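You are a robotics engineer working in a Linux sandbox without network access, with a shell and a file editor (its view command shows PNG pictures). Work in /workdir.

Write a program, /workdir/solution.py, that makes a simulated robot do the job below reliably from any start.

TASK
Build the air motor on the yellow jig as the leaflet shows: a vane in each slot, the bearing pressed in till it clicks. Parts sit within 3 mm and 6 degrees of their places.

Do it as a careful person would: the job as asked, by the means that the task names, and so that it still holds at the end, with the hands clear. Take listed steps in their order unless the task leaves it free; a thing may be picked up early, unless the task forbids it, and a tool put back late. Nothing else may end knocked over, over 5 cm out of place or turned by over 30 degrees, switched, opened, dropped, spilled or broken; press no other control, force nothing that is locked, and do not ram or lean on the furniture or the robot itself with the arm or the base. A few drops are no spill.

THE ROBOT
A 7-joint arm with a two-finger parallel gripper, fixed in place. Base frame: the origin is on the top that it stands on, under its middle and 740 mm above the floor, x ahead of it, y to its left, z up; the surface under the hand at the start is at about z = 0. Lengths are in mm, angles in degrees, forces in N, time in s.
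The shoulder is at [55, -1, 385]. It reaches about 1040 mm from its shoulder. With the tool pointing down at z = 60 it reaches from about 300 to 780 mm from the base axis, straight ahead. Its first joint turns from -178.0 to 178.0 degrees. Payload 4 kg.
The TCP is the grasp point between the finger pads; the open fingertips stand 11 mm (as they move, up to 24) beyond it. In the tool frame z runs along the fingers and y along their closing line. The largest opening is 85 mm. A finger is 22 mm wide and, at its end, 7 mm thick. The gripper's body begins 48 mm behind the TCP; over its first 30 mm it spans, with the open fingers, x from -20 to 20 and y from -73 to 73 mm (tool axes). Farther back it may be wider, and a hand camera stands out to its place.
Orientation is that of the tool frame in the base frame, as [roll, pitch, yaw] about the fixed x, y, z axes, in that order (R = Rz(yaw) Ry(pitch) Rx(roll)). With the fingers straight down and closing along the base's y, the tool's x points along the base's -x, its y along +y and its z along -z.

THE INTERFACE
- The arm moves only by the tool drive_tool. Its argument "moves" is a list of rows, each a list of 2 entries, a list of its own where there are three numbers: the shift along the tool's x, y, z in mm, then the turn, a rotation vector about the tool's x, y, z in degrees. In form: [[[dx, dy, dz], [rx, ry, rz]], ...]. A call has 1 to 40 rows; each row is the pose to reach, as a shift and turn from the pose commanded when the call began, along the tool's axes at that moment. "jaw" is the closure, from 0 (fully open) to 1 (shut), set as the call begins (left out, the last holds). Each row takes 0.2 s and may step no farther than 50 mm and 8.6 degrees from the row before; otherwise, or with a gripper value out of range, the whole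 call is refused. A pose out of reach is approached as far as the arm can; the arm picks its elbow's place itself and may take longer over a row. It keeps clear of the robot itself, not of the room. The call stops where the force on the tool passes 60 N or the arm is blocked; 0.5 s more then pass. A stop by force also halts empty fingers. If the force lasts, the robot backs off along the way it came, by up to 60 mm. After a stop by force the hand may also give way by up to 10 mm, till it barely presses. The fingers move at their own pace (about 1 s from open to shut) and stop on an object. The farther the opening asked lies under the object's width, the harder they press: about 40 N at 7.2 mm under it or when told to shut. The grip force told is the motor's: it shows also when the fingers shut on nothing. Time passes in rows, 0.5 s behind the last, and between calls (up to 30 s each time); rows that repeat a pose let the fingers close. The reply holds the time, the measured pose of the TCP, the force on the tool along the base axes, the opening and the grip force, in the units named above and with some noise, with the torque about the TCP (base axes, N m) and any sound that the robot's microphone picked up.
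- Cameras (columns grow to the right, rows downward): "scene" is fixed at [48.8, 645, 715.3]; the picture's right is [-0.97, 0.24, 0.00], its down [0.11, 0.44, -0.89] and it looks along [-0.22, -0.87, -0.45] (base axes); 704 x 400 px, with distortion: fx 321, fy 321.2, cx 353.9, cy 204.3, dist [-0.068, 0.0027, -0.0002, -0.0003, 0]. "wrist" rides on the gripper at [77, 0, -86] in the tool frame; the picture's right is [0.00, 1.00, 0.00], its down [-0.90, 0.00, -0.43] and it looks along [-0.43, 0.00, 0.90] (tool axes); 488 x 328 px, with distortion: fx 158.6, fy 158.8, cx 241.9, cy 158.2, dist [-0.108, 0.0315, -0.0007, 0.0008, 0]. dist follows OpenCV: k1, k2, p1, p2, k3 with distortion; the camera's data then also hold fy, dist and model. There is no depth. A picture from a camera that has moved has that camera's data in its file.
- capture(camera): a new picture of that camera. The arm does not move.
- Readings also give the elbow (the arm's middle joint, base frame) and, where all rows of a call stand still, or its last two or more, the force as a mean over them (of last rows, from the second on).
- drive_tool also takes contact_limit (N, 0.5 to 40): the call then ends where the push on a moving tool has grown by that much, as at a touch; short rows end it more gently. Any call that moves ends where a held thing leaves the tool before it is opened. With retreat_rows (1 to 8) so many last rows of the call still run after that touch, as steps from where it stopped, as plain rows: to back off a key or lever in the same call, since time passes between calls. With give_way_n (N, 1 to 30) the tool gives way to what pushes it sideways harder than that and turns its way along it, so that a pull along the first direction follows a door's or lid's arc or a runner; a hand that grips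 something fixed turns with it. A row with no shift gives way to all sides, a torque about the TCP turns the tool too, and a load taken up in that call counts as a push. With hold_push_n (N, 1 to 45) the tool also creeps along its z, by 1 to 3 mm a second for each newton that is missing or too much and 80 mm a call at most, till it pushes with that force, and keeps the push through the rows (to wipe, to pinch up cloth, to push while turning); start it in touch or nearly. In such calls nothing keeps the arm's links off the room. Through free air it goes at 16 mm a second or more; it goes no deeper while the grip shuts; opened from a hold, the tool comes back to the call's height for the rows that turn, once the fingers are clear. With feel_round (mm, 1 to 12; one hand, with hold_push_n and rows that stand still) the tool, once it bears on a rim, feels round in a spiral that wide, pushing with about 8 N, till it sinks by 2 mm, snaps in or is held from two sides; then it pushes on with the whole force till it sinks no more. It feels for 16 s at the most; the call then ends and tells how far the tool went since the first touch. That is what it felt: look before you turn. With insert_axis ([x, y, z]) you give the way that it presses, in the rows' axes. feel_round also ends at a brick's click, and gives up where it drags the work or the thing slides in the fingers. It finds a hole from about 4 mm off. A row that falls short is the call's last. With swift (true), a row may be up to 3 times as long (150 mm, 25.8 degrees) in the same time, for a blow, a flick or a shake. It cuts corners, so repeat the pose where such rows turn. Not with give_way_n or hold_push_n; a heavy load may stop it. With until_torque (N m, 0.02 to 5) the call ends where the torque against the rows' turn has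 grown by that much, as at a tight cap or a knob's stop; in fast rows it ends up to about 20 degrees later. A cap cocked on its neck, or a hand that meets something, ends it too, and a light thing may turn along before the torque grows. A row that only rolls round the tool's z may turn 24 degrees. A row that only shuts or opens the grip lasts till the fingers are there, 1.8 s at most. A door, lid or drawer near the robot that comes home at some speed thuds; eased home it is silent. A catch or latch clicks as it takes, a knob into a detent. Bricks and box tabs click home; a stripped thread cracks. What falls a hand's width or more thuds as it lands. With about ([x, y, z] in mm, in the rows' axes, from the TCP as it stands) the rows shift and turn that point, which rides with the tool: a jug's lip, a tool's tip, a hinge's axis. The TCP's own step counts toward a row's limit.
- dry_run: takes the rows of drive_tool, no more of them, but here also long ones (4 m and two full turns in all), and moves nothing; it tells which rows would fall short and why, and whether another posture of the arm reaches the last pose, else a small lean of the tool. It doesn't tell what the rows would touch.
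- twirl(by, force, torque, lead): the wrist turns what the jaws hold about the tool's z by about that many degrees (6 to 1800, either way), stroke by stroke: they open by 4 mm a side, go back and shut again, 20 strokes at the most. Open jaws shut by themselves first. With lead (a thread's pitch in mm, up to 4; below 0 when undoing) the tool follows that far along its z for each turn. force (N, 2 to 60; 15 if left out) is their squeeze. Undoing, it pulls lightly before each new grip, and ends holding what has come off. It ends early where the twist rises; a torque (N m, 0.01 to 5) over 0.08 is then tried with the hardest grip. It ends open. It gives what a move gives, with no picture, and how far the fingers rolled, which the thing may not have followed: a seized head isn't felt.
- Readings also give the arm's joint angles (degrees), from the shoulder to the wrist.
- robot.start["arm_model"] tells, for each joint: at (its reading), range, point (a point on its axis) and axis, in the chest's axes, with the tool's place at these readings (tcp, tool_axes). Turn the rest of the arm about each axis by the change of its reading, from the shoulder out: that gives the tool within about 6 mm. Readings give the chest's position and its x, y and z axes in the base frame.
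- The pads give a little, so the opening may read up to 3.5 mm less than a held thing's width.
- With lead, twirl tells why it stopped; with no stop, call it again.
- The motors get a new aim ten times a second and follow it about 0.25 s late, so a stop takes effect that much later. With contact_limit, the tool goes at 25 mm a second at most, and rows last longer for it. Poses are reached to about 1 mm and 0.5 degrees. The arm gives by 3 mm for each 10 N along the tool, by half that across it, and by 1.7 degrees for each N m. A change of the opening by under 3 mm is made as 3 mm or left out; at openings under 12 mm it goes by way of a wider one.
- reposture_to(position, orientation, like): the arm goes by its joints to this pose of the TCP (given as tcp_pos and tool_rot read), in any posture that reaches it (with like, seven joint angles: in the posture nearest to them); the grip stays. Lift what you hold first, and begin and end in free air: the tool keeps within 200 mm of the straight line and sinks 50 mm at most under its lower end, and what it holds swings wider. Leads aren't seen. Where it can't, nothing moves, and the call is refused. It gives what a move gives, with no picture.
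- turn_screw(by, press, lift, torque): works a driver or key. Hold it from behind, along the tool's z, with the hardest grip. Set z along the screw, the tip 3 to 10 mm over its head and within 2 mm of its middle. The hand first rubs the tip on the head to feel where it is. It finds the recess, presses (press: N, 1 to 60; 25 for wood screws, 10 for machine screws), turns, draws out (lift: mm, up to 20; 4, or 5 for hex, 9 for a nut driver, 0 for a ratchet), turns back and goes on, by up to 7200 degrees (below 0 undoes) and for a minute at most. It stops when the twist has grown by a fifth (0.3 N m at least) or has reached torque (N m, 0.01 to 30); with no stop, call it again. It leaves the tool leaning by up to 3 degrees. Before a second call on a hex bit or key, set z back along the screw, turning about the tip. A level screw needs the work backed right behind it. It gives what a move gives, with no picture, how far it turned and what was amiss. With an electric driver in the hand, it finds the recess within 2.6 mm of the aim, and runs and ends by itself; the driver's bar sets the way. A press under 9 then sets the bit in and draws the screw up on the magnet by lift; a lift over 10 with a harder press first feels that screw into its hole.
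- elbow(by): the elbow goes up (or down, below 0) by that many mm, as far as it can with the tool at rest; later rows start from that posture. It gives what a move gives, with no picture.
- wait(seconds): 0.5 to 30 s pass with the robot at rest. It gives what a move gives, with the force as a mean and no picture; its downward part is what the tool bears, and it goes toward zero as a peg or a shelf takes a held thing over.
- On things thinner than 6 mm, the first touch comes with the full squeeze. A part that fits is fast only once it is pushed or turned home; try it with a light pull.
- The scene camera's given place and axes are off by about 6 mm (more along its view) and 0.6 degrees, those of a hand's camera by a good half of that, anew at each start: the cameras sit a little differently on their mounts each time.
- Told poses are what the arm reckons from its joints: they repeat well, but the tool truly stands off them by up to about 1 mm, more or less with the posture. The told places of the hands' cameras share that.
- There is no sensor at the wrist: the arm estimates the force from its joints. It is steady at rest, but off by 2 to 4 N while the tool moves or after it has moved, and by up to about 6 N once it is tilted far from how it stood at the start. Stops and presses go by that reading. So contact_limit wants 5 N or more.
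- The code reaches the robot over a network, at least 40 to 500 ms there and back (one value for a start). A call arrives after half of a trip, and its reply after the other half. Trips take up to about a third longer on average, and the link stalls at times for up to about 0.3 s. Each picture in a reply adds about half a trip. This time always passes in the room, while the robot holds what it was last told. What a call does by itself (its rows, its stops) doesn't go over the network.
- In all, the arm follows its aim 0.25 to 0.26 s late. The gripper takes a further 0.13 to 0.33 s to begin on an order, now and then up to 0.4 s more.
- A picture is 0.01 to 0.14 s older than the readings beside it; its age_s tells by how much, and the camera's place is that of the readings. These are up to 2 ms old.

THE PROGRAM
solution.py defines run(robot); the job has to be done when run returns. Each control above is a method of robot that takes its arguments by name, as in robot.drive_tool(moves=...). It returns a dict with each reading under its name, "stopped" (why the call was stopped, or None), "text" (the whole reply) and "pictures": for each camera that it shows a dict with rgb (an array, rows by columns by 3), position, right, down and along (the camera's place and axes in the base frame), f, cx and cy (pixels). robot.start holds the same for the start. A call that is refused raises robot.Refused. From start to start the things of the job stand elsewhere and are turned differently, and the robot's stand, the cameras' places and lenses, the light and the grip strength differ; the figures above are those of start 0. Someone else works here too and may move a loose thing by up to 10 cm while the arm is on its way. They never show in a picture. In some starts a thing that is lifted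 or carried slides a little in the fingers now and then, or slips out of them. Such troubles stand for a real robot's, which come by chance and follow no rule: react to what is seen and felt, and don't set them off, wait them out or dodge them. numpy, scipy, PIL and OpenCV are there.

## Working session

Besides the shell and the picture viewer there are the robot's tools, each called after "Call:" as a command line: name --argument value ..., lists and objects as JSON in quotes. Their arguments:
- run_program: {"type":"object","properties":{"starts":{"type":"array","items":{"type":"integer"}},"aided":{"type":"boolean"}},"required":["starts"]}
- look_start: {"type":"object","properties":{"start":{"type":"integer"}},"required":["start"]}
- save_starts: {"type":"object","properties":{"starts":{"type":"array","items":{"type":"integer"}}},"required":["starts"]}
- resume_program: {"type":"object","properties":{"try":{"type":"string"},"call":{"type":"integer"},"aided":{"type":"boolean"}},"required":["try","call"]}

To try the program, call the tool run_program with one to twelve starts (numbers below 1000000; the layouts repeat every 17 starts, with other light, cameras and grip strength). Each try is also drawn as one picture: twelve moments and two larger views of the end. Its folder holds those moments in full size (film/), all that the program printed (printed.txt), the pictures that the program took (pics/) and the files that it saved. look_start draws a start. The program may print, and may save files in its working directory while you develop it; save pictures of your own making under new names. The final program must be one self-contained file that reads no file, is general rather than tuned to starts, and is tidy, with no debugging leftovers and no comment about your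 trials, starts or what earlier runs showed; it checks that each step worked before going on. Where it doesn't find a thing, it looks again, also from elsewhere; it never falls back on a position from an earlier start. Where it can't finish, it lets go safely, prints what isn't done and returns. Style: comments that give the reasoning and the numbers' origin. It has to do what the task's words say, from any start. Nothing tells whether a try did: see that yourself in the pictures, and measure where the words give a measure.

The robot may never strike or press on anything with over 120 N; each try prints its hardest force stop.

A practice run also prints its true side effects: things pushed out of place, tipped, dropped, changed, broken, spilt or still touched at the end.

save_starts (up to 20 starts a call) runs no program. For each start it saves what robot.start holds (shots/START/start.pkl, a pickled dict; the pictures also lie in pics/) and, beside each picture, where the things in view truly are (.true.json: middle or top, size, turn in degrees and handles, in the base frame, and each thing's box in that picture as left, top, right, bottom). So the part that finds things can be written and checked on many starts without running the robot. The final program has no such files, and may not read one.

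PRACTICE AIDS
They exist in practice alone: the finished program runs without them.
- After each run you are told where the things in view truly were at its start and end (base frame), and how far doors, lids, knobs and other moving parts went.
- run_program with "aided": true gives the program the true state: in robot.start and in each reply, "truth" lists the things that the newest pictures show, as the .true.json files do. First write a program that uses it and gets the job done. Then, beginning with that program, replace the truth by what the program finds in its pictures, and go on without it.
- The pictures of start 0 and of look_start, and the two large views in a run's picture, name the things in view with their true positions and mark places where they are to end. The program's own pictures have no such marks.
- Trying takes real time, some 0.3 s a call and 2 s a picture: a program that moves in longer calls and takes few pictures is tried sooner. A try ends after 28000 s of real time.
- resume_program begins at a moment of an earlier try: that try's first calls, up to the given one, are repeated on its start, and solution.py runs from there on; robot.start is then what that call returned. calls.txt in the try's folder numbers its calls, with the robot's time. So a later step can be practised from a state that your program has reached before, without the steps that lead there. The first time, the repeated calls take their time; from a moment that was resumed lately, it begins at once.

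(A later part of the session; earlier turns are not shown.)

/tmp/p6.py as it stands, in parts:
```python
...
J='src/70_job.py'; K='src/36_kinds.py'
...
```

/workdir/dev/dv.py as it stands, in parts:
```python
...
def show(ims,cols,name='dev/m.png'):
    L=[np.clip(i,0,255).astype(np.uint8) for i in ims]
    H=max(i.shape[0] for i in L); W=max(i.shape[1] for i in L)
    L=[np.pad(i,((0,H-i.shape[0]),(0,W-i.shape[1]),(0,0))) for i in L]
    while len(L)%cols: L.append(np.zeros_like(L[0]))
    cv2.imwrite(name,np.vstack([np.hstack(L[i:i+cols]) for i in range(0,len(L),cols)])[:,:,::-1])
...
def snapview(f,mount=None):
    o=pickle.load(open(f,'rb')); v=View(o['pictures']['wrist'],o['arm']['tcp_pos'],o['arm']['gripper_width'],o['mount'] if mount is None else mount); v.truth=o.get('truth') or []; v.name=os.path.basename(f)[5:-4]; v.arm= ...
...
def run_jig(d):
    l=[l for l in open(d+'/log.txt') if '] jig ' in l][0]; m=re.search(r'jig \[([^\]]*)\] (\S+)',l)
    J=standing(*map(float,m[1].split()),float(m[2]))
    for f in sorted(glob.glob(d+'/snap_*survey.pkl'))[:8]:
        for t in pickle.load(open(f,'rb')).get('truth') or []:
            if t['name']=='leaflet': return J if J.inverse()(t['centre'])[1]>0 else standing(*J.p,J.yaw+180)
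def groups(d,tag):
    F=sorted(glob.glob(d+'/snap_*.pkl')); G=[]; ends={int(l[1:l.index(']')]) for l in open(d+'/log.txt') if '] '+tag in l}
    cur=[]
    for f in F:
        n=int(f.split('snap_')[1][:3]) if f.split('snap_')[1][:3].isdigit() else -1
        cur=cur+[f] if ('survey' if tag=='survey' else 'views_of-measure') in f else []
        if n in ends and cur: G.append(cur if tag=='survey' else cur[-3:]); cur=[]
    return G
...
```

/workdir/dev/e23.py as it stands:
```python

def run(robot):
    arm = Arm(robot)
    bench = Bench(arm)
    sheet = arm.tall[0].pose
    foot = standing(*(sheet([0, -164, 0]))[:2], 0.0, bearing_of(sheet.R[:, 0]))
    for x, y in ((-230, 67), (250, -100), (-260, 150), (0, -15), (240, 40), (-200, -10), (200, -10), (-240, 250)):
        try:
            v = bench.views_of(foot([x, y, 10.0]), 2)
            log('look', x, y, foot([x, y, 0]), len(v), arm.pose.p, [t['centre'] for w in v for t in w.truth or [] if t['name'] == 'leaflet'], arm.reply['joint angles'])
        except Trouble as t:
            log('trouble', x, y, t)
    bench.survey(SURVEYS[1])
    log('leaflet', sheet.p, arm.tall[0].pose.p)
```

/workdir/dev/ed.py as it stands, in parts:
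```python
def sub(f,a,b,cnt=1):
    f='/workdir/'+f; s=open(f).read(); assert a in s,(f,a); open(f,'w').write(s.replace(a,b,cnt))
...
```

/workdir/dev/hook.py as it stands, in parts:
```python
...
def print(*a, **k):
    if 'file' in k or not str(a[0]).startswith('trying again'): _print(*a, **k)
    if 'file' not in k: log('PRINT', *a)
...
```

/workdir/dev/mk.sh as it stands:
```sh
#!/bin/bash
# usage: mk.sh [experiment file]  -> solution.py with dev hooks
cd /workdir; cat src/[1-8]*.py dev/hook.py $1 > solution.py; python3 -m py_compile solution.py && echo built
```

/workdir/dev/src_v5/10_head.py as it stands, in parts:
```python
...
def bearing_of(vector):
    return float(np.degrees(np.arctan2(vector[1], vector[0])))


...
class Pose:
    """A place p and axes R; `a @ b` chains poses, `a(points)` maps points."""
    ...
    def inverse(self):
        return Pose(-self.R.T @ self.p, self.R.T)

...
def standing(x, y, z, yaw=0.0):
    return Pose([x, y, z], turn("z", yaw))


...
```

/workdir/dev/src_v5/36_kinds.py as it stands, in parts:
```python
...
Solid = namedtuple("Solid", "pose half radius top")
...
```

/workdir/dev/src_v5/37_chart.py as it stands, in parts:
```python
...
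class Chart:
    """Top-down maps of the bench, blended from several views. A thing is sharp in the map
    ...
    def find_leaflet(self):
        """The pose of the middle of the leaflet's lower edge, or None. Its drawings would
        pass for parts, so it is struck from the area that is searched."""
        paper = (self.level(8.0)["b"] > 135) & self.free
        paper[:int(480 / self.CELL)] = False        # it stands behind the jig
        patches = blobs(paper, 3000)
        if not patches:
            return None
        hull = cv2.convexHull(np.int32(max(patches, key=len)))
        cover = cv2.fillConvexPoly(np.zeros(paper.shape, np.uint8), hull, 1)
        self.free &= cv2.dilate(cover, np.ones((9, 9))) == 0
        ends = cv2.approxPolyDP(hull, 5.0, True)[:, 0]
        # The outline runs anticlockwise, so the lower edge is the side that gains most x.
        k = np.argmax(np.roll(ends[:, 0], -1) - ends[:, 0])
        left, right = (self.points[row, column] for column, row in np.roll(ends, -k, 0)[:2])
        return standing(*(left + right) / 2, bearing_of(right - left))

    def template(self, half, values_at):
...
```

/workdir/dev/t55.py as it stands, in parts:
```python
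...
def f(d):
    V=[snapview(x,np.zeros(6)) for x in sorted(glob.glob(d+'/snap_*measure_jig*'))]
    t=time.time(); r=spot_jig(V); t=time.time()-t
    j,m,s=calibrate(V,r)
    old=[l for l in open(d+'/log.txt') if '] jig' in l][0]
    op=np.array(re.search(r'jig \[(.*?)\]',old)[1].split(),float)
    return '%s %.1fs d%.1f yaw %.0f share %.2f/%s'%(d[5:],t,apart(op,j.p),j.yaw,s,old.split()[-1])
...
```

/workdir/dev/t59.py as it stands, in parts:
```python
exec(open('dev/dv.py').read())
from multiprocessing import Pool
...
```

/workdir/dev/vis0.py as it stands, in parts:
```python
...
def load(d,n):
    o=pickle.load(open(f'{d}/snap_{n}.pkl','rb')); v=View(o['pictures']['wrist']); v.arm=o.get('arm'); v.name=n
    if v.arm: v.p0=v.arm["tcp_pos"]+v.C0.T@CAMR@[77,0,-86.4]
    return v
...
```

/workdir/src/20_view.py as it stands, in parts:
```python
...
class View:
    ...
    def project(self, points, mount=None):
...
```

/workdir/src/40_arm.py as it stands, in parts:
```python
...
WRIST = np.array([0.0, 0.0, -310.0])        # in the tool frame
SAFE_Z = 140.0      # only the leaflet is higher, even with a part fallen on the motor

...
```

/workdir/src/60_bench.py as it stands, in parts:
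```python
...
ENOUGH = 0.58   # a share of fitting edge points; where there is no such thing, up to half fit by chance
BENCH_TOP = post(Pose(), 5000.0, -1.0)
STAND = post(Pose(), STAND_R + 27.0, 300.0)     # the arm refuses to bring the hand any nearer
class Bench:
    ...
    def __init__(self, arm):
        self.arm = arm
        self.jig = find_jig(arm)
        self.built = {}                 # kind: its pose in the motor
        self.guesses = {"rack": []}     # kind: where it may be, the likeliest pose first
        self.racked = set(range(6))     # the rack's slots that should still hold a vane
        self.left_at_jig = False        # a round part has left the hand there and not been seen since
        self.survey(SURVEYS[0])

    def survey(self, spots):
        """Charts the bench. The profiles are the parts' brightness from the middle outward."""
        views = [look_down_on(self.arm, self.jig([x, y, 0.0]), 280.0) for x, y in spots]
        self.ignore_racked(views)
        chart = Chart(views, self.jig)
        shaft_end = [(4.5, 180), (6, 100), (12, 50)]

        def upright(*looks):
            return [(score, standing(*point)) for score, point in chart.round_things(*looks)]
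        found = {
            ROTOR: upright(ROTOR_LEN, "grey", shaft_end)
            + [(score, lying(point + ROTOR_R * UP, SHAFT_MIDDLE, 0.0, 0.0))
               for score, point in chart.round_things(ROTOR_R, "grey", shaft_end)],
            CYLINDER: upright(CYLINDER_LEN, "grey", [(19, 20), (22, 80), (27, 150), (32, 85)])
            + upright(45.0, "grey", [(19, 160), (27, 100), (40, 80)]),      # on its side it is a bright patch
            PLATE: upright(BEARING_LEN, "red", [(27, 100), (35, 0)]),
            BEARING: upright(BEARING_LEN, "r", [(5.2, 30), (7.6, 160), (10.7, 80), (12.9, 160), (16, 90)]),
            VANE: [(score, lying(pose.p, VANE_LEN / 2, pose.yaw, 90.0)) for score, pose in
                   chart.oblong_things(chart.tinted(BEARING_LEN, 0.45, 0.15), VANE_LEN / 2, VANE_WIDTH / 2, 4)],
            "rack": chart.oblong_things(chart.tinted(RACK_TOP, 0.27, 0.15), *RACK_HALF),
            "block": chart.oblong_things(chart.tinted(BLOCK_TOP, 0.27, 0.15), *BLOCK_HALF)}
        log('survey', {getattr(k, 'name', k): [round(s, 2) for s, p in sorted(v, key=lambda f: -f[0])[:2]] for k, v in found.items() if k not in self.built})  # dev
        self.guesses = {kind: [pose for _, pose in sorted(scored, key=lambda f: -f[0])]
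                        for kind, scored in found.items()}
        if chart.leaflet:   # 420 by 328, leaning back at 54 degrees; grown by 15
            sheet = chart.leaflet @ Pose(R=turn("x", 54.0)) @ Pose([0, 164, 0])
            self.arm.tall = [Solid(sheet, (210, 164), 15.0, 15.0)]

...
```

```bash
cd /workdir; for d in runs/051_*; do echo $d; cut -c1-230 $d/log.txt | grep -v survey; done
```

```text
runs/051_start56
[8] jig [ 452.7 -254.3    0. ] 135.2 mount [-2.2  2.1  0.6 -0.3 -0.2 -0.1] share 0.97
[18] look -230 67 [558.2  12.8   0. ] 2 [540.1 -20.9 134.6] [[730.0, -142.0, 133.0], [730.0, -142.0, 133.0]] [17.4, 46.0, 31.4, 100.0, -32.8, 43.4, -88.0]
[20] look 250 -100 [ 746.1 -459.4    0. ] 2 [ 754.  -475.2  114. ] [[730.0, -142.0, 133.0], [730.0, -142.0, 133.0]] [-14.8, 75.5, 34.4, 47.5, -8.6, 30.5, -42.0]
[22] look -260 150 [601.3  89.8   0. ] 2 [571.8 125.6 151.5] [[733.0, -136.0, 133.0], [733.0, -136.0, 133.0]] [-4.6, 50.6, -32.0, 87.3, 31.4, 51.4, 91.4]
[24] look 0 -15 [ 646.7 -214.8    0. ] 2 [ 638.5 -237.6  107.8] [[733.0, -136.0, 133.0], [733.0, -136.0, 133.0]] [-13.5, 61.0, 19.9, 64.5, -20.8, 57.7, -75.0]
[26] look 240 40 [ 845.4 -360.2    0. ] 2 [ 867.9 -359.2  172.9] [[733.0, -136.0, 133.0], [733.0, -136.0, 133.0]] [-37.6, 80.2, -35.2, 24.0, 9.8, 47.0, 41.2]
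[28] look -200 -10 [519.6 -60.3   0. ] 2 [523.5 -28.5 125.5] [[733.0, -136.0, 133.0], [733.0, -136.0, 133.0]] [-25.2, 48.5, -33.9, 101.7, 38.6, 41.9, 52.9]
[30] look 200 -10 [ 781.4 -362.7    0. ] 2 [ 800.3 -393.4  109.8] [[733.0, -136.0, 133.0], [733.0, -136.0, 133.0]] [-20.0, 76.9, 8.6, 32.1, 12.2, 47.4, -42.9]
[30]   short: [ -30.9    1.7 -162.4] stopped in row 17: the force on the tool passed its limit at 98 N (the readings are from a [9.0, 44.1, -25.1, 55.7, 26.5, 78.4, 100.9] 
[30] trouble -240 250 stopped in row 17: the force on the tool passed its limit at 98 N (the readings are from after the stop); the commanded pose is now the measured one
[30]   short: [ 337.2  -80.1 -157.4] stopped in row 9: the arm was blocked (hand on something outside); the commanded pose is n [9.9, 38.3, -18.4, 65.4, 19.1, 67.6, 62.4] 
runs/051_start57
[7]   elbow [-40.3, 35.1, -11.7, 116.6, -20.8, 36.9, 125.5] [ 0.1 -0.2  0. ]
[8] jig [417.7 -77.    0. ] 134.9 mount [-0.3 -1.  -0.4 -0.2 -0.2 -0.2] share 0.93
[18] look -230 67 [382.  324.5   0. ] 2 [345.5 361.  161.8] [[579.0, 206.0, 133.0], [579.0, 206.0, 133.0]] [53.0, 38.4, 2.3, 102.2, -2.2, 39.5, 85.4]
[20] look 250 -100 [ 650.8 -106.8    0. ] 2 [ 646.9 -130.7  108.5] [[579.0, 206.0, 133.0], [579.0, 206.0, 133.0]] [10.4, 65.3, 50.3, 72.4, -50.8, 64.7, -56.6]
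[22] look -260 150 [410.8 408.    0. ] 2 [370.2 416.  144.3] [[579.0, 206.0, 133.0], [579.0, 206.0, 133.0]] [49.9, 45.8, -5.5, 90.3, 5.9, 44.2, 111.4]
[24] look 0 -15 [509.6 116.3   0. ] 2 [504.3 138.8 109.1] [[579.0, 206.0, 133.0], [579.0, 206.0, 133.0]] [20.6, 44.7, 5.1, 103.0, -6.6, 32.5, 93.0]
[26] look 240 40 [730.9   8.4   0. ] 2 [719.3 -12.4 108.7] [[579.0, 206.0, 133.0], [579.0, 206.0, 133.0]] [17.2, 71.8, 53.0, 54.1, -52.3, 73.7, -94.1]
[28] look -200 -10 [357.1 245.8   0. ] 2 [384.2 235.4 118. ] [[579.0, 206.0, 133.0], [579.0, 206.0, 133.0]] [60.6, 43.4, 35.9, 116.3, -44.6, 34.8, -14.3]
[30] look 200 -10 [668.4  -5.4   0. ] 2 [656.4 -25.3 108.8] [[579.0, 206.0, 133.0], [579.0, 206.0, 133.0]] [22.7, 67.4, 56.4, 73.2, -56.1, 68.0, -84.0]
[30]   short: [ -28.6    4.5 -170.7] stopped in row 17: the force on the tool passed its limit at 105 N (the readings are from  [62.5, 47.4, 20.2, 46.7, -7.0, 82.8, 88.9] 
[30] trouble -240 250 stopped in row 17: the force on the tool passed its limit at 105 N (the readings are from after the stop); the commanded pose is now the measured one
[30]   short: [ 364.5  -81.  -154.2] stopped in row 6: the arm was blocked (hand on something outside); the commanded pose is n [67.5, 40.5, 24.1, 62.8, -6.4, 66.9, 73.2] 
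runs/051_start65
[8] jig [ 452.6 -183.4    0. ] 135.0 mount [-0.1  2.3  2.  -0.2 -0.1 -0.1] share 0.94
[18] look -230 67 [452.9 197.2   0. ] 2 [417.4 219.8 143.6] [[649.0, 76.0, 133.0], [649.0, 76.0, 133.0]] [18.8, 38.9, -18.3, 110.6, 21.0, 33.8, 95.6]
[20] look 250 -100 [ 717.2 -236.8    0. ] 2 [ 725.4 -215.4  108.1] [[649.0, 76.0, 133.0], [649.0, 76.0, 133.0]] [-14.6, 72.1, 13.2, 36.1, -13.2, 72.8, 92.9]
[22] look -260 150 [482.5 280.4   0. ] 2 [461.7 311.7 175.4] [[651.0, 81.0, 133.0], [651.0, 81.0, 133.0]] [49.9, 42.8, 10.3, 90.5, 3.8, 48.9, 79.1]
[24] look 0 -15 [578.3 -12.3   0. ] 2 [577.2 -36.4 107.5] [[651.0, 81.0, 133.0], [651.0, 81.0, 133.0]] [24.7, 59.1, 51.5, 92.7, -54.0, 56.1, -45.8]
[26] look 240 40 [ 798.5 -122.4    0. ] 2 [ 802.3 -118.1  131.9] [[651.0, 81.0, 133.0], [651.0, 81.0, 133.0]] [-6.8, 75.1, 41.3, 34.3, -60.9, 75.8, -95.8]
[28] look -200 -10 [427.1 118.7   0. ] 2 [418.6 144.9 117.2] [[651.0, 81.0, 133.0], [651.0, 81.0, 133.0]] [19.2, 38.5, -3.6, 118.0, 5.8, 23.7, 80.4]
[30] look 200 -10 [ 735.9 -135.6    0. ] 2 [ 726.8 -109.4  116.5] [[651.0, 81.0, 133.0], [651.0, 81.0, 133.0]] [-4.4, 67.1, 15.0, 46.7, -15.0, 67.8, 124.8]
[30]   short: [-13.2  -6.1  -3.2]  [17.7, 51.8, 15.0, 28.1, -11.3, 100.7, 103.5] 
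[30]   unwind [13.8, 16.6, 0.0, 90.6, 0.0, 72.8, 0.5] [0.2 0.2 0.4]
[30]   short: [   1.1    2.3 -177.5] stopped in row 17: the force on the tool passed its limit at 89 N (the readings are from a [30.3, 45.4, -24.0, 52.4, 17.4, 82.7, 75.4] 
[30] trouble -240 250 stopped in row 17: the force on the tool passed its limit at 89 N (the readings are from after the stop); the commanded pose is now the measured one
[30]   short: [ 309.3 -163.4 -155.1] stopped in row 6: the arm was blocked (hand on something outside); the commanded pose is n [27.9, 34.1, -20.5, 74.1, 15.6, 60.1, 53.6] 
```

View /workdir/runs/051_start57/film.png

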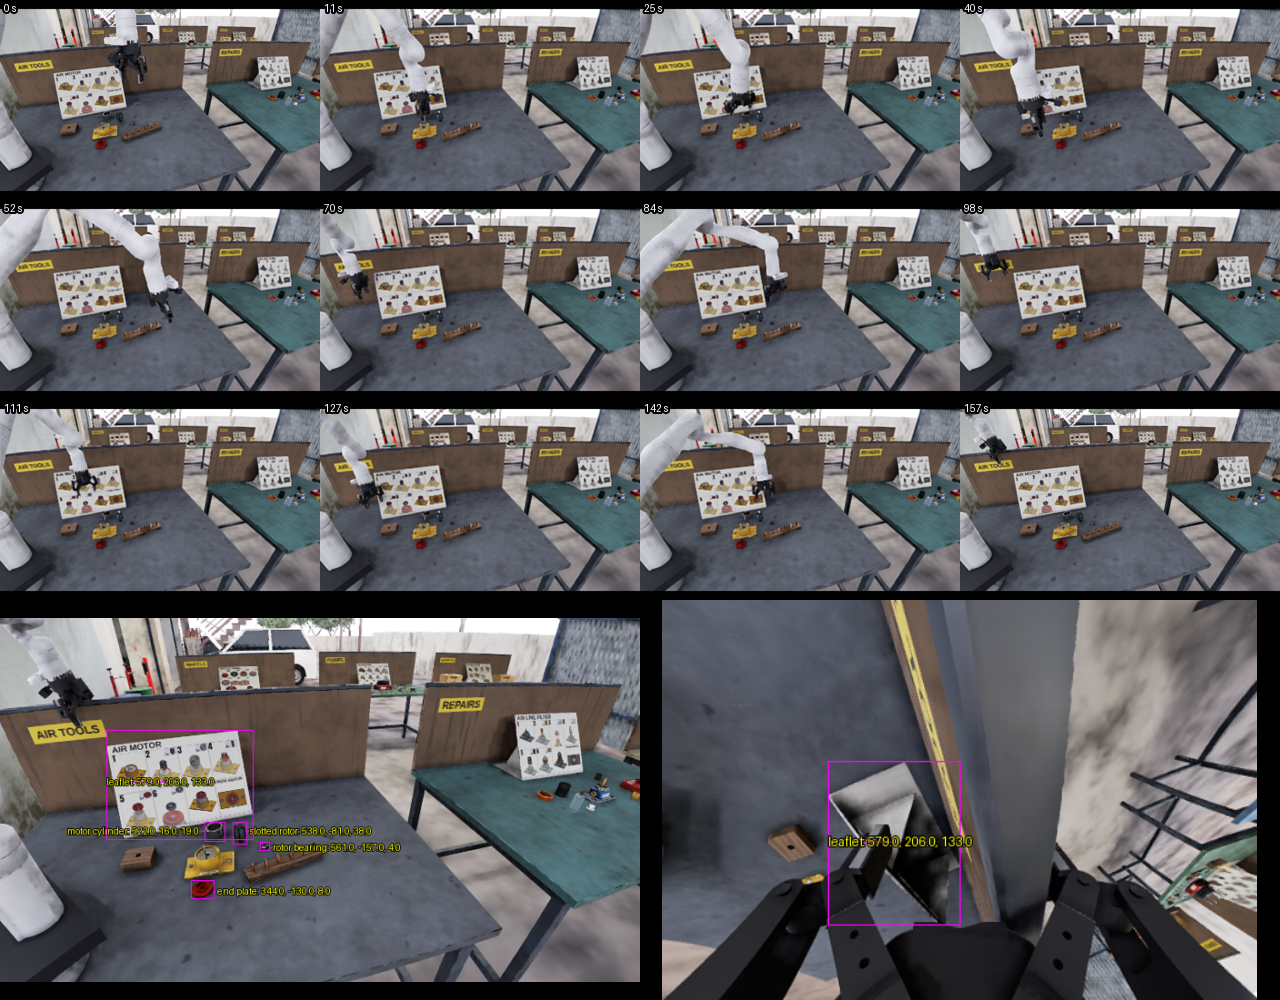

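```bash
cd /workdir; cat > dev/t60.py <<'E'
exec(open('dev/dv.py').read())
ims=[]
for d in sorted(glob.glob('runs/04[35]_*'))[:21]:
    try: J=run_jig(d); V=[snapview(f) for f in groups(d,'survey')[0]]
    except Exception: continue
    c=Chart(V,J); fy=J.inverse()(c.leaflet.p)[1]
    X,Y=np.meshgrid(np.arange(-600,700,4.),np.arange(450,-150,-4.))
    P=J(np.dstack([X,Y+fy,0*X])); S=0;W=1e-6
    for v in V+[snapview(f) for f in sorted(glob.glob(d+'/snap_*measure_jig*'))]:
        uv=np.float32(v.project(P)); w=cv2.remap(v.clear,uv,None,cv2.INTER_NEAREST)*1.0
        S=S+w[...,None]*cv2.remap(v.colours,uv,None,cv2.INTER_LINEAR); W=W+w
    im=(S/W[...,None]).clip(0,255).astype(np.uint8)
    for y in (0,200,300): im[int((450-y)/4),::3]=(0,255,0)
    cv2.putText(im,d[9:]+' %d'%fy,(4,146),0,.45,(255,255,0),1); ims.append(im)
show(ims,4)
E
python3 dev/t60.py
```

```text
(no output)
```

View /workdir/dev/m.png

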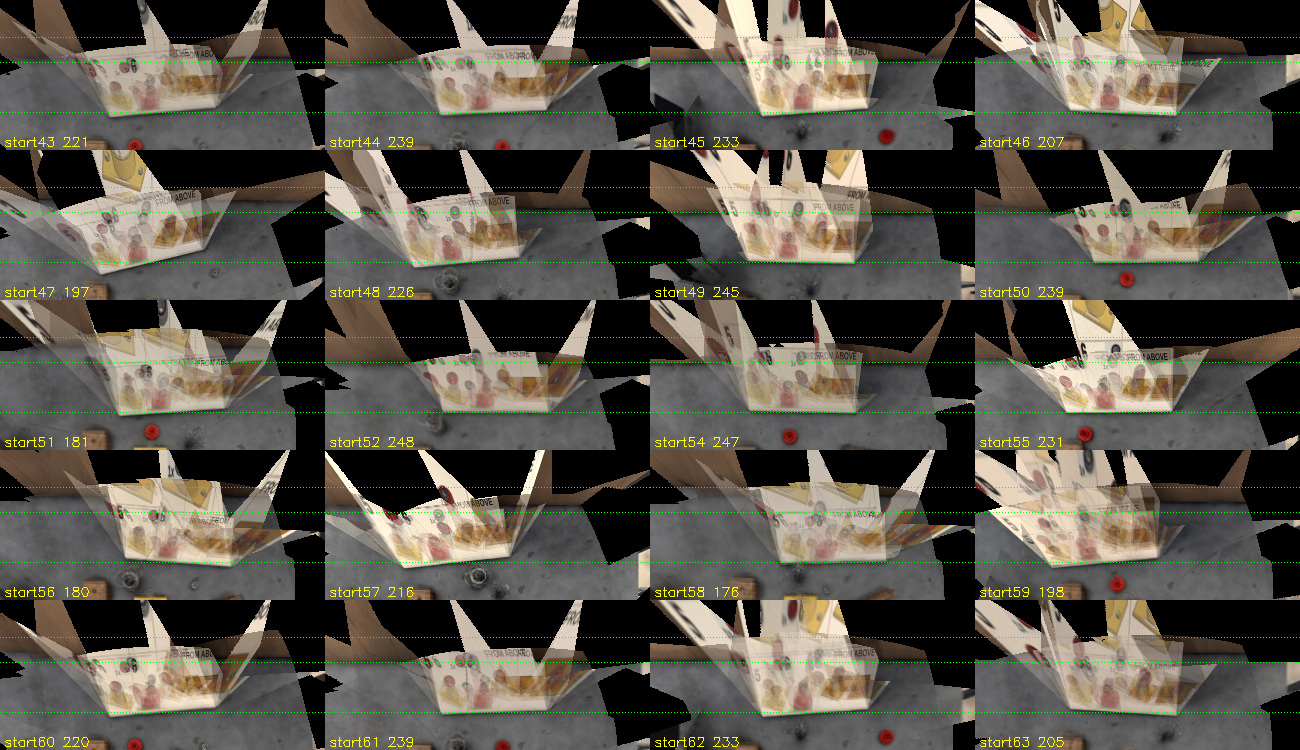

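```bash
cd /workdir; cat > /tmp/e.py <<'E'
exec(open('dev/ed.py').read())
f='src/37_chart.py'
sub(f,'''        """The pose of the middle of the leaflet's lower edge, or None. Its drawings would
        pass for parts, so it is struck from the area that is searched."""''','''        """The pose of the middle of the leaflet's lower edge, or None. It is struck from the area
        that is searched, as its drawings would pass for parts; so is the narrow space behind it."""''')
sub(f,'''        return standing(*(left + right) / 2, bearing_of(right - left))
''','''        foot = standing(*(left + right) / 2, bearing_of(right - left))
        self.free &= foot.inverse()(self.points)[..., 1] < 60.0
        return foot
''')
f='src/60_bench.py'
sub(f,'''        self.built = {} ''','''        arm.tall = [Solid(self.jig @ BOARD_AT, (900, 50), 0.0, 400.0)]
        self.built = {} ''')
sub(f,'self.arm.tall = [Solid(sheet, (210, 164), 15.0, 15.0)]','self.arm.tall[1:] = [Solid(sheet, (210, 164), 15.0, 20.0)]')
sub(f,'grown by 15','with a margin')
sub(f,'BENCH_TOP = post','''BOARD_AT = Pose([0, 480, 0])    # the bench's back board begins 445 behind the jig and is under 400 high
BENCH_TOP = post''')
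sub('src/40_arm.py',"SAFE_Z = 140.0      # only the leaflet is higher, even with a part fallen on the motor","SAFE_Z = 140.0      # only the leaflet and the back board are higher, even with a part fallen on the motor")
s=open('dev/e23.py').read()
s=s.replace('arm.tall[0]','arm.tall[1]').replace('((-230, 67), (250, -100), (-260, 150), (0, -15), (240, 40), (-200, -10), (200, -10), (-240, 250))','((-230, 60), (250, -100), (-260, 60), (0, -15), (240, 60), (-200, -10), (200, -10), (-400, 60), (300, 60), (-230, 60))')
open('dev/e23.py','w').write(s)
E
python3 /tmp/e.py; dev/mk.sh dev/e23.py; sed -n 1,30p src/60_bench.py
```

```text
built


# ---------------------------------------------------------------- what is where

# Places in the jig's frame to look down on. From 280 mm a picture covers 800 by 550 and shows
# the bearing 15 pixels wide. The second round looks from in between and farther out.
SURVEYS = ([(-220, 60), (-220, -170), (-20, -170), (-20, 80), (180, 80), (180, -170), (360, -150), (360, 80)],
           [(-300, 120), (-120, -50), (-150, -280), (80, -280), (80, -50), (80, 130), (280, -40),
            (300, -280), (440, -40)])
LEDGES = (0.0, JIG_BASE_TOP, RACK_TOP, BLOCK_TOP, MOTOR_FACE)  # the heights that a part may land on
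ENOUGH = 0.58   # a share of fitting edge points; where there is no such thing, up to half fit by chance
BOARD_AT = Pose([0, 480, 0])    # the bench's back board begins 445 behind the jig and is under 400 high
BENCH_TOP = post(Pose(), 5000.0, -1.0)
STAND = post(Pose(), STAND_R + 27.0, 300.0)     # the arm refuses to bring the hand any nearer


class Bench:
    """Knows where things were last seen, looks for them, and says which poses are free."""

    def __init__(self, arm):
        self.arm = arm
        self.jig = find_jig(arm)
        arm.tall = [Solid(self.jig @ BOARD_AT, (900, 50), 0.0, 400.0)]
        self.built = {}                 # kind: its pose in the motor
        self.guesses = {"rack": []}     # kind: where it may be, the likeliest pose first
        self.racked = set(range(6))     # the rack's slots that should still hold a vane
        self.left_at_jig = False        # a round part has left the hand there and not been seen since
        self.survey(SURVEYS[0])

    def survey(self, spots):
```

Call:
run_program --starts '[65,57,56,64]' --aided true

```text
start 65: the program ran to its end; ended at 225 s after 108 calls; force stops 0; side effects: none; picture: runs/052_start65/film.png
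truly, at the start (base frame, mm): slotted rotor middle [571.0, -203.0, 38.0], turned -47.0 degrees; motor cylinder middle [478.0, -27.0, 19.0], turned 165.0 degrees; fibre vane middle [378.0, -304.0, 25.0], turned 19.0 degrees; fibre vane middle [390.0, -338.0, 25.0], turned 19.0 degrees; fibre vane middle [401.0, -372.0, 25.0], turned 19.0 degrees; fibre vane middle [413.0, -406.0, 25.0], turned 19.0 degrees; fibre vane middle [425.0, -440.0, 25.0], turned 19.0 degrees; fibre vane middle [437.0, -474.0, 25.0], turned 19.0 degrees; end plate middle [725.0, -509.0, 8.0], turned 166.0 degrees; rotor bearing middle [679.0, -372.0, 4.0], turned 90.0 degrees; leaflet middle [649.0, 75.0, 133.0], turned -39.0 degrees; rotor block middle [354.0, 0.0, 15.0], turned -45.0 degrees
truly, at the end (base frame, mm): slotted rotor middle [571.0, -203.0, 38.0], turned -47.0 degrees; motor cylinder middle [478.0, -27.0, 19.0], turned 165.0 degrees; fibre vane middle [378.0, -304.0, 25.0], turned 19.0 degrees; fibre vane middle [390.0, -338.0, 25.0], turned 19.0 degrees; fibre vane middle [401.0, -372.0, 25.0], turned 19.0 degrees; fibre vane middle [413.0, -406.0, 25.0], turned 19.0 degrees; fibre vane middle [425.0, -440.0, 25.0], turned 19.0 degrees; fibre vane middle [437.0, -474.0, 25.0], turned 19.0 degrees; end plate middle [725.0, -509.0, 8.0], turned 166.0 degrees; rotor bearing middle [679.0, -372.0, 4.0], turned 90.0 degrees; vane rack middle [407.0, -389.0, 10.0], turned -71.0 degrees

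start 57: the program ran to its end; ended at 220 s after 107 calls; force stops 0; side effects: none; picture: runs/052_start57/film.png
truly, at the start (base frame, mm): slotted rotor middle [538.0, -81.0, 38.0], turned -15.0 degrees; motor cylinder middle [522.0, 16.0, 19.0], turned -157.0 degrees; end plate middle [344.0, -130.0, 8.0], turned 80.0 degrees; rotor bearing middle [561.0, -157.0, 4.0], turned -95.0 degrees; vane rack middle [526.0, -260.0, 10.0], turned -31.0 degrees
truly, at the end (base frame, mm): slotted rotor middle [538.0, -81.0, 38.0], turned -15.0 degrees; motor cylinder middle [522.0, 16.0, 19.0], turned -157.0 degrees; fibre vane middle [511.0, -250.0, 25.0], turned 59.0 degrees; fibre vane middle [541.0, -269.0, 25.0], turned 59.0 degrees; fibre vane middle [572.0, -288.0, 25.0], turned 59.0 degrees; fibre vane middle [603.0, -306.0, 25.0], turned 59.0 degrees; end plate middle [344.0, -130.0, 8.0], turned 80.0 degrees; rotor bearing middle [561.0, -157.0, 4.0], turned -95.0 degrees; vane rack middle [526.0, -260.0, 10.0], turned -31.0 degrees

start 56: the program ran to its end; ended at 209 s after 94 calls; force stops 0; side effects: none; picture: runs/052_start56/film.png
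truly, at the start (base frame, mm): slotted rotor middle [326.0, -293.0, 38.0], turned 115.0 degrees; motor cylinder middle [469.0, -137.0, 19.0], turned 68.0 degrees; fibre vane middle [523.0, -403.0, 25.0], turned 70.0 degrees; fibre vane middle [557.0, -415.0, 25.0], turned 70.0 degrees; fibre vane middle [590.0, -428.0, 25.0], turned 70.0 degrees; fibre vane middle [624.0, -440.0, 25.0], turned 70.0 degrees; fibre vane middle [658.0, -453.0, 25.0], turned 70.0 degrees; fibre vane middle [692.0, -465.0, 25.0], turned 70.0 degrees; end plate middle [360.0, -382.0, 8.0], turned 68.0 degrees; rotor bearing middle [638.0, -315.0, 4.0], turned 116.0 degrees; leaflet middle [730.0, -142.0, 133.0], turned -49.0 degrees; rotor block middle [354.0, -71.0, 15.0], turned -45.0 degrees; vane rack middle [607.0, -434.0, 10.0], turned -20.0 degrees
truly, at the end (base frame, mm): slotted rotor middle [326.0, -293.0, 38.0], turned 115.0 degrees; motor cylinder middle [469.0, -137.0, 19.0], turned 68.0 degrees; fibre vane middle [624.0, -440.0, 25.0], turned 70.0 degrees; fibre vane middle [658.0, -453.0, 25.0], turned 70.0 degrees; fibre vane middle [692.0, -465.0, 25.0], turned 70.0 degrees; end plate middle [360.0, -382.0, 8.0], turned 68.0 degrees; rotor bearing middle [638.0, -315.0, 4.0], turned 116.0 degrees; vane rack middle [607.0, -434.0, 10.0], turned -20.0 degrees; leaflet middle [730.0, -142.0, 133.0], turned -49.0 degrees

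start 64: the program ran to its end; ended at 214 s after 99 calls; force stops 0; side effects: none; picture: runs/052_start64/film.png
truly, at the start (base frame, mm): slotted rotor middle [294.0, 76.0, 38.0], turned -33.0 degrees; motor cylinder middle [303.0, -163.0, 19.0], turned -140.0 degrees; end plate middle [512.0, -488.0, 8.0], turned -67.0 degrees; rotor bearing middle [778.0, -220.0, 4.0], turned 103.0 degrees
truly, at the end (base frame, mm): slotted rotor middle [294.0, 76.0, 38.0], turned -33.0 degrees; motor cylinder middle [303.0, -163.0, 19.0], turned -140.0 degrees; fibre vane middle [655.0, -310.0, 25.0], turned 69.0 degrees; end plate middle [512.0, -488.0, 8.0], turned -67.0 degrees; rotor bearing middle [778.0, -220.0, 4.0], turned 103.0 degrees; vane rack middle [572.0, -277.0, 10.0], turned -21.0 degrees
```

```bash
cd /workdir; for d in runs/052_*; do echo $d; cut -c1-230 $d/log.txt | grep -v survey; done
```

```text
runs/052_start56
[8] jig [ 452.6 -254.3    0. ] 135.2 mount [-2.3  2.2  0.7 -0.3 -0.2 -0.1] share 0.96
[18] look -230 60 [552.8   8.3   0. ] 2 [534.4 -25.8 135. ] [[730.0, -142.0, 133.0], [730.0, -142.0, 133.0]] [13.1, 44.3, 25.4, 100.9, -27.1, 40.9, -92.4]
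[20] look 250 -100 [ 746.1 -459.3    0. ] 2 [ 753.  -475.5  113.3] [[730.0, -142.0, 133.0], [730.0, -142.0, 133.0]] [-15.9, 74.8, 30.6, 47.9, -2.5, 29.8, -45.3]
[22] look -260 60 [533.1  30.9   0. ] 2 [516.5  -3.6 135. ] [[730.0, -142.0, 133.0], [730.0, -142.0, 133.0]] [9.8, 41.6, 15.7, 104.3, -17.4, 36.6, -100.3]
[24] look 0 -15 [ 646.7 -214.7    0. ] 2 [ 629.  -229.9  108.6] [[730.0, -142.0, 133.0], [730.0, -142.0, 133.0]] [-13.7, 59.4, 17.7, 67.7, -18.2, 55.7, -106.7]
[24] look 240 60 [ 860.5 -347.     0. ] 0 [ 629.  -229.9  108.6] [] [-13.7, 59.4, 17.7, 67.7, -18.2, 55.7, -106.7]
[26] look -200 -10 [519.5 -60.3   0. ] 2 [507.  -30.5 126. ] [[730.0, -142.0, 133.0], [730.0, -142.0, 133.0]] [-31.0, 50.6, -42.9, 104.8, 48.3, 44.9, 74.3]
[28] look 200 -10 [ 781.4 -362.6    0. ] 2 [ 798.6 -362.6  114. ] [[730.0, -142.0, 133.0], [730.0, -142.0, 133.0]] [-47.5, 75.3, -36.0, 52.7, 12.4, 26.3, 39.9]
[30] look -400 60 [441.5 136.7   0. ] 2 [445.8 160.  108.4] [[730.0, -142.0, 133.0], [730.0, -142.0, 133.0]] [5.2, 44.9, -25.2, 111.5, 35.1, 31.5, 25.2]
[30] look 300 60 [ 899.8 -392.3    0. ] 0 [445.8 160.  108.4] [] [5.2, 44.9, -25.2, 111.5, 35.1, 31.5, 25.2]
[32] look -230 60 [552.8   8.3   0. ] 2 [534.4 -25.1 134.7] [[730.0, -142.0, 133.0], [730.0, -142.0, 133.0]] [5.6, 43.0, 13.6, 100.3, -14.8, 38.7, -103.1]
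[41] leaflet [ 730.9 -141.7  132.7] [ 730.5 -142.6  132.7]
runs/052_start57
[7]   elbow [-40.3, 35.1, -11.7, 116.4, -20.5, 37.1, 125.3] [ 0.3 -0.3  0. ]
[8] jig [417.7 -77.    0. ] 135.0 mount [-0.3 -1.  -0.5 -0.2 -0.2 -0.2] share 0.94
[18] look -230 60 [377.5 319.    0. ] 2 [341.  356.  161.7] [[578.0, 202.0, 133.0], [578.0, 202.0, 133.0]] [52.7, 37.7, 1.6, 103.8, -1.5, 38.5, 85.1]
[20] look 250 -100 [ 650.8 -106.8    0. ] 2 [ 646.6 -129.8  108.7] [[578.0, 202.0, 133.0], [578.0, 202.0, 133.0]] [10.3, 64.9, 49.5, 72.6, -50.0, 64.1, -57.0]
[22] look -260 60 [354.1 337.9   0. ] 2 [373.  283.8 170.2] [[578.0, 202.0, 133.0], [578.0, 202.0, 133.0]] [75.9, 42.9, 51.7, 111.0, -45.3, 48.8, -70.6]
[24] look 0 -15 [509.5 116.3   0. ] 2 [501.6 148.  126.6] [[578.0, 202.0, 133.0], [578.0, 202.0, 133.0]] [20.0, 42.7, 2.5, 102.4, -3.1, 34.9, 88.7]
[26] look 240 60 [743.4  24.1   0. ] 2 [732.5   3.1 108.5] [[578.0, 202.0, 133.0], [578.0, 202.0, 133.0]] [16.3, 72.8, 50.8, 48.8, -50.1, 75.1, -97.2]
[28] look -200 -10 [356.9 245.7   0. ] 2 [339.1 267.1 117.4] [[578.0, 202.0, 133.0], [578.0, 202.0, 133.0]] [39.0, 38.6, -6.3, 118.2, 9.9, 23.6, 76.6]
[30] look 200 -10 [668.3  -5.3   0. ] 2 [652.6  23.4 126.2] [[578.0, 202.0, 133.0], [578.0, 202.0, 133.0]] [1.7, 54.9, -0.8, 72.7, 0.7, 52.6, 116.7]
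[32] look -400 60 [245.1 425.7   0. ] 2 [267.5 416.6 108.5] [[578.0, 202.0, 133.0], [578.0, 202.0, 133.0]] [78.4, 46.4, 23.2, 103.3, -29.0, 36.4, -61.7]
[34] look 300 60 [790.1 -13.6   0. ] 2 [838.3 -42.4 110.1] [[578.0, 202.0, 133.0], [578.0, 202.0, 133.0]] [12.3, 73.6, 38.4, 42.8, -31.4, 53.3, -20.8]
[36] look -230 60 [377.5 319.    0. ] 2 [341.1 355.5 161.1] [[578.0, 202.0, 133.0], [578.0, 202.0, 133.0]] [55.8, 37.8, 6.6, 103.9, -6.8, 38.7, 89.8]
[45] leaflet [579.4 203.  132.7] [582.8 199.5 132.7]
runs/052_start64
[7]   elbow [-41.8, 29.1, -17.4, 113.0, 13.1, 39.7, 42.6] [ 0.1  0.4 -0.3]
[9] jig [ 487.8 -148.1    0. ] 135.1 mount [ 0.4  0.3  4.8 -0.3 -0.2 -0.1] share 0.93
[19] look -230 60 [465.5 157.6   0. ] 2 [459.9 119.6 134. ] [[681.0, 70.0, 133.0], [681.0, 70.0, 133.0]] [35.3, 40.3, 27.4, 112.3, -31.4, 35.1, -85.6]
[21] look 250 -100 [ 794.5 -226.9    0. ] 2 [ 809.6 -212.4  106.8] [[681.0, 70.0, 133.0], [681.0, 70.0, 133.0]] [-25.9, 78.1, 3.2, 29.7, -34.5, 65.0, -98.0]
[23] look -260 60 [439.8 173.    0. ] 2 [435.8 134.7 133.9] [[681.0, 70.0, 133.0], [681.0, 70.0, 133.0]] [43.8, 40.7, 35.0, 116.1, -39.7, 35.7, -77.4]
[25] look 0 -15 [624.  -25.2   0. ] 2 [610.7 -45.1 108.4] [[681.0, 70.0, 133.0], [681.0, 70.0, 133.0]] [16.7, 57.4, 39.6, 84.6, -41.9, 53.4, -87.2]
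[25] look 240 60 [868.4 -84.6   0. ] 0 [610.7 -45.1 108.4] [] [16.7, 57.4, 39.6, 84.6, -41.9, 53.4, -87.2]
[27] look -200 -10 [455.2  82.1   0. ] 2 [446.9 118.4 134. ] [[681.0, 70.0, 133.0], [681.0, 70.0, 133.0]] [6.5, 38.5, -14.8, 114.0, 19.0, 29.7, 66.9]
[29] look 200 -10 [ 798. -124.    0.] 2 [ 841. -160.  110.] [[681.0, 70.0, 133.0], [681.0, 70.0, 133.0]] [0.8, 76.3, 35.3, 33.8, -26.9, 57.5, -24.4]
[31] look -400 60 [319.8 245.1   0. ] 2 [334.9 227.1 107.7] [[681.0, 70.0, 133.0], [681.0, 70.0, 133.0]] [59.4, 40.4, 27.8, 124.7, -45.1, 25.2, -41.6]
[31] look 300 60 [ 919.8 -115.5    0. ] 0 [334.9 227.1 107.7] [] [59.4, 40.4, 27.8, 124.7, -45.1, 25.2, -41.6]
[33] look -230 60 [465.5 157.6   0. ] 2 [459.2 119.4 133.9] [[681.0, 70.0, 133.0], [681.0, 70.0, 133.0]] [44.1, 43.6, 41.1, 113.2, -44.9, 40.2, -73.4]
[42] leaflet [681.4  70.3 132.7] [679.7  72.1 132.7]
runs/052_start65
[8] jig [ 452.7 -183.4    0. ] 135.0 mount [-0.   2.4  2.1 -0.2 -0.2 -0.1] share 0.93
[18] look -230 60 [449.1 193.4   0. ] 2 [413.8 216.5 143.8] [[649.0, 75.0, 133.0], [649.0, 75.0, 133.0]] [18.2, 38.6, -18.9, 111.6, 21.9, 33.2, 94.7]
[20] look 250 -100 [ 717.7 -235.3    0. ] 2 [ 709.8 -257.5  107.9] [[649.0, 75.0, 133.0], [649.0, 75.0, 133.0]] [-15.4, 72.4, 23.5, 36.9, -23.4, 73.4, -79.6]
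[22] look -260 60 [425.9 212.5   0. ] 2 [426.4 164.6 152.4] [[649.0, 75.0, 133.0], [649.0, 75.0, 133.0]] [43.2, 36.7, 27.4, 114.7, -28.2, 35.4, -86.9]
[24] look 0 -15 [578.9 -10.7   0. ] 2 [567.1 -31.1 108.4] [[649.0, 75.0, 133.0], [649.0, 75.0, 133.0]] [15.4, 51.4, 31.5, 94.4, -35.6, 44.6, -88.8]
[26] look 240 60 [ 811.8 -105.5    0. ] 2 [ 810.1 -108.3  149. ] [[649.0, 75.0, 133.0], [649.0, 75.0, 133.0]] [-10.1, 74.1, 26.8, 28.8, -46.0, 75.5, -101.0]
[28] look -200 -10 [427.7 120.4   0. ] 2 [409.6 135.3 108.5] [[649.0, 75.0, 133.0], [649.0, 75.0, 133.0]] [4.4, 41.9, -23.4, 119.6, 37.8, 26.0, 80.8]
[30] look 200 -10 [ 736.4 -134.1    0. ] 2 [724.2 -99.2 135. ] [[649.0, 75.0, 133.0], [649.0, 75.0, 133.0]] [-10.1, 64.9, -4.4, 47.6, 4.5, 67.5, 115.2]
[32] look -400 60 [317.9 301.6   0. ] 2 [300.3 315.9 108.6] [[649.0, 75.0, 133.0], [649.0, 75.0, 133.0]] [43.1, 41.3, -13.4, 115.9, 21.1, 25.1, 67.0]
[34] look 300 60 [ 858.1 -143.6    0. ] 2 [ 879.5 -136.6  173.3] [[649.0, 75.0, 133.0], [649.0, 75.0, 133.0]] [-23.5, 67.4, -15.5, 50.6, -19.9, 33.0, 55.0]
[36] look -230 60 [449.1 193.4   0. ] 2 [413.6 216.5 143.1] [[649.0, 75.0, 133.0], [649.0, 75.0, 133.0]] [16.2, 39.3, -22.1, 111.4, 25.5, 34.1, 91.2]
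[45] leaflet [649.7  75.3 132.7] [649.7  75.3 132.7]
```

```bash
cd /workdir; cat > dev/t56.py <<'E'
exec(open('dev/dv.py').read())
d='runs/052_start57'
for n in range(1,20):
    v=snapview(glob.glob(f'{d}/snap_{n:03d}*')[0])
    T={t['name']:t for t in v.truth}
    print(n,v.name[:22],np.round(v.arm['tcp_pos']),np.round(v.arm['tool_rot']),round(v.arm['clock']),v.arm['joint angles'],[ (k,T[k]['centre'],T[k]['yaw'],T[k].get('size')) for k in ('leaflet',) if k in T])
E
python3 dev/t56.py; grep -n "def hand_boxes" -A22 src/10_head.py
```

```text
1 001_measure_jig-find_j [441. -64. 210.] [ 180.   -0. -148.] 4 [-3.0, 26.4, 9.1, 114.2, -6.4, 40.0, -131.5] [('leaflet', [578.0, 202.0, 133.0], -39.0, [420.0, 193.0, 265.0])]
2 002_measure_jig-find_j [438. -66. 132.] [ 180.  -20. -147.] 6 [9.0, 45.0, 15.9, 102.5, 0.6, 50.0, -143.9] [('leaflet', [578.0, 202.0, 133.0], -39.0, [420.0, 193.0, 265.0])]
3 003_measure_jig-find_j [435.  -5. 150.] [ 180.    0. -102.] 9 [-3.9, 33.2, -3.8, 119.2, 4.1, 27.7, -105.3] [('leaflet', [578.0, 202.0, 133.0], -39.0, [420.0, 193.0, 265.0])]
4 004_measure_jig-find_j [ 433. -102.  130.] [180.   0. -58.] 11 [-26.4, 37.9, -15.3, 117.2, 20.5, 27.4, -61.6] [('leaflet', [578.0, 202.0, 133.0], -39.0, [420.0, 193.0, 265.0])]
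5 005_measure_jig-find_j [444. -84. 138.] [-180.   15.  -12.] 14 [-32.6, 48.4, -32.1, 100.0, 26.9, 55.7, -24.6] [('leaflet', [578.0, 202.0, 133.0], -39.0, [420.0, 193.0, 265.0])]
6 006_measure_jig-find_j [ 337. -130.  204.] [180.   0.  33.] 17 [-63.6, 29.4, -51.2, 127.4, 37.2, 39.4, 18.6] [('leaflet', [578.0, 202.0, 133.0], -39.0, [420.0, 193.0, 265.0])]
7 007_measure_jig-find_j [ 414. -101.  133.] [-180.  -20.   78.] 20 [-69.9, 58.8, -61.0, 116.2, 47.1, 41.3, 62.1] [('leaflet', [578.0, 202.0, 133.0], -39.0, [420.0, 193.0, 265.0])]
8 008_measure_jig-find_j [404. -56. 130.] [180.   0. 123.] 28 [-12.7, 34.3, -4.6, 124.9, 7.6, 21.0, 124.4] [('leaflet', [578.0, 202.0, 133.0], -39.0, [420.0, 193.0, 265.0])]
9 009_look_down_on-surve [296. 117. 204.] [-180.   10.   26.] 36 [48.3, 22.7, 28.8, 127.9, -14.5, 43.3, 17.2] [('leaflet', [578.0, 202.0, 133.0], -39.0, [420.0, 193.0, 265.0])]
10 010_look_down_on-surve [ 294. -119.  204.] [-180.   10.  -27.] 39 [8.0, 25.9, 46.5, 128.6, -23.7, 45.7, 28.8] [('leaflet', [578.0, 202.0, 133.0], -39.0, [420.0, 193.0, 265.0])]
11 011_look_down_on-surve [ 267. -170.  193.] [180.   0. -39.] 40 [-3.0, 22.1, 46.7, 137.1, -31.5, 31.3, 35.9] []
12 012_look_down_on-surve [411.  -5. 177.] [180. -15.  -1.] 44 [8.3, 23.0, 11.8, 137.7, -45.8, 6.5, 45.9] [('leaflet', [578.0, 202.0, 133.0], -39.0, [420.0, 193.0, 265.0])]
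13 013_look_down_on-surve [ 553. -135.  177.] [180. -15. -15.] 46 [4.9, 37.7, 29.9, 108.7, -41.4, 28.1, 37.4] [('leaflet', [578.0, 202.0, 133.0], -39.0, [420.0, 193.0, 265.0])]
14 014_look_down_on-surve [ 387. -291.  177.] [-180.  -15.  -42.] 49 [-19.7, 31.5, 30.2, 122.8, -50.4, 20.9, 48.6] []
15 015_look_down_on-surve [ 528. -406.  177.] [-180.  -15.  -41.] 52 [-20.0, 49.8, 37.6, 85.8, -43.6, 43.2, 32.3] []
16 016_look_down_on-surve [ 683. -256.  176.] [-180.  -15.  -22.] 55 [-5.5, 55.0, 35.1, 72.1, -39.2, 49.0, 25.1] []
17 017_views_of [346. 327. 127.] [180.  -0. 165.] 68 [43.9, 40.7, -6.9, 108.4, 8.4, 31.3, 108.7] [('leaflet', [578.0, 202.0, 133.0], -39.0, [420.0, 193.0, 265.0])]
18 018_views_of [341. 356. 162.] [-180.    0.  135.] 70 [52.7, 37.7, 1.6, 103.8, -1.5, 38.5, 85.1] [('leaflet', [578.0, 202.0, 133.0], -39.0, [420.0, 193.0, 265.0])]
19 019_views_of [ 674. -111.  108.] [-180.    0.  -10.] 78 [4.3, 63.0, 33.5, 65.1, -34.3, 61.2, 20.5] [('leaflet', [578.0, 202.0, 133.0], -39.0, [420.0, 193.0, 265.0])]
174:def hand_boxes(opening):
175-    """The gripper as boxes (low corner, high corner) in the tool frame: its body, and on
176-    each side the fingertip, the finger, its knuckle and the outer link that bulges above it."""
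177-    half, tip = opening / 2, tip_reach(opening)
178-    boxes = [((-20, -40, -78), (20, 40, -48)), ((-38, -42, -110), (38, 42, -72))]
179-    for low, high in (((-FINGER_HALF, half, tip - 10), (FINGER_HALF, half + 7, tip)),
180-                      ((-FINGER_HALF, half, tip - 38), (FINGER_HALF, half + 14, tip - 10)),
181-                      ((-18, half, -60), (18, half + 32, tip - 36)),
182-                      ((-12, half, -100), (12, 66 + half / 5, -42))):
183-        boxes.append((low, high))
184-        boxes.append(((low[0], -high[1], low[2]), (high[0], -low[1], high[2])))
185-    return boxes
186-
187-
188-def corners(low, high):
189-    return np.array([[x, y, z] for x in (low[0], high[0]) for y in (low[1], high[1])
190-                     for z in (low[2], high[2])], float)
191-
```

```bash
cd /workdir; cat > dev/t56.py <<'E'
exec(open('dev/dv.py').read())
for d in sorted(glob.glob('runs/05[012]_start*')+glob.glob('runs/04[3-9]_start*')):
    last=None; out=[]
    for f in sorted(glob.glob(f'{d}/snap_[0-9][0-9][0-9]_*')):
        o=pickle.load(open(f,'rb'))
        for t in o.get('truth') or []:
            if t['name']=='leaflet' and (t['centre'],t['yaw'])!=last:
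                last=(t['centre'],t['yaw']); out.append((os.path.basename(f)[5:20],t['centre'][:2],t['yaw']))
    if len(out)>1 or '57' in d: print(d,out[:5])
E
python3 dev/t56.py
```

```text
runs/045_start57 [('001_measure_jig', [578.0, 202.0], -39.0)]
runs/049_start65 [('001_measure_jig', [649.0, 75.0], -39.0), ('130_views_of-me', [613.0, 105.0], -54.0), ('133_views_of-me', [666.0, -161.0], -37.0), ('136_views_of-me', [972.0, -490.0], -3.0), ('137_views_of-me', [971.0, -496.0], 0.0)]
runs/050_start57 [('001_measure_jig', [578.0, 202.0], -39.0), ('017_views_of.pk', [579.0, 206.0], -39.0)]
runs/050_start65 [('001_measure_jig', [649.0, 75.0], -39.0), ('017_views_of.pk', [649.0, 76.0], -39.0)]
runs/051_start56 [('001_measure_jig', [730.0, -142.0], -49.0), ('017_views_of.pk', [730.0, -142.0], -50.0), ('021_views_of.pk', [733.0, -136.0], -49.0)]
runs/051_start57 [('001_measure_jig', [578.0, 202.0], -39.0), ('017_views_of.pk', [579.0, 206.0], -39.0)]
runs/051_start65 [('001_measure_jig', [649.0, 75.0], -39.0), ('017_views_of.pk', [649.0, 76.0], -39.0), ('021_views_of.pk', [651.0, 81.0], -39.0)]
runs/052_start57 [('001_measure_jig', [578.0, 202.0], -39.0)]
```

```bash
cd /workdir; dev/mk.sh; cat dev/sum.py | head -40
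```

```text
built
import sys,glob,re
for d in sorted(glob.glob(f'runs/{sys.argv[1]}_*')):
    o=[]
    for l in open(d+'/log.txt'):
        n=l[1:l.index(']')]
        if 'PRINT' in l: o.append(n+':'+l.split('PRINT')[1].strip().replace('trying again: ','!').replace('the ','')[:34])
        elif 'DROP' in l: o.append('DROP'+l.split('at')[1].strip())
        elif 'left the tool' in l: o.append('SLIP')
        elif 'measure vane' in l:
            m=re.search(r'\[([^\]]*)\] \S+ share (\S+) (tilt \d+ roll \d+)?',l.split('measure vane')[1]); t=re.search(r'true-est \[([^\]]*)\]',l)
            o.append('V(z%.0f %s %s e%s)'%(float(m[1].split()[2]),m[2],(m[3] or '').replace('tilt ','t').replace(' roll ','r'),'%.0f'%sum(float(x)**2 for x in t[1].split())**.5 if t else '?'))
        elif 'route vane' in l: o.append('w'+l.split(' w ')[1].split('.')[0]+'>'+l.split('to [')[1].split(']')[0].split()[2].split('.')[0])
        elif '] tap (' in l and float(re.search(r'left (\S+)',l)[1])>5: o.append('x')
        elif 'survey {' in l: o.append('S')
    s=re.sub(r'(( \S+)\2{2,})',lambda m:m[2]+'*%d'%(len(m[1])//len(m[2])),' '+' '.join(o))
    print(d[5:],s[:int(sys.argv[2]) if len(sys.argv)>2 else 900])
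```

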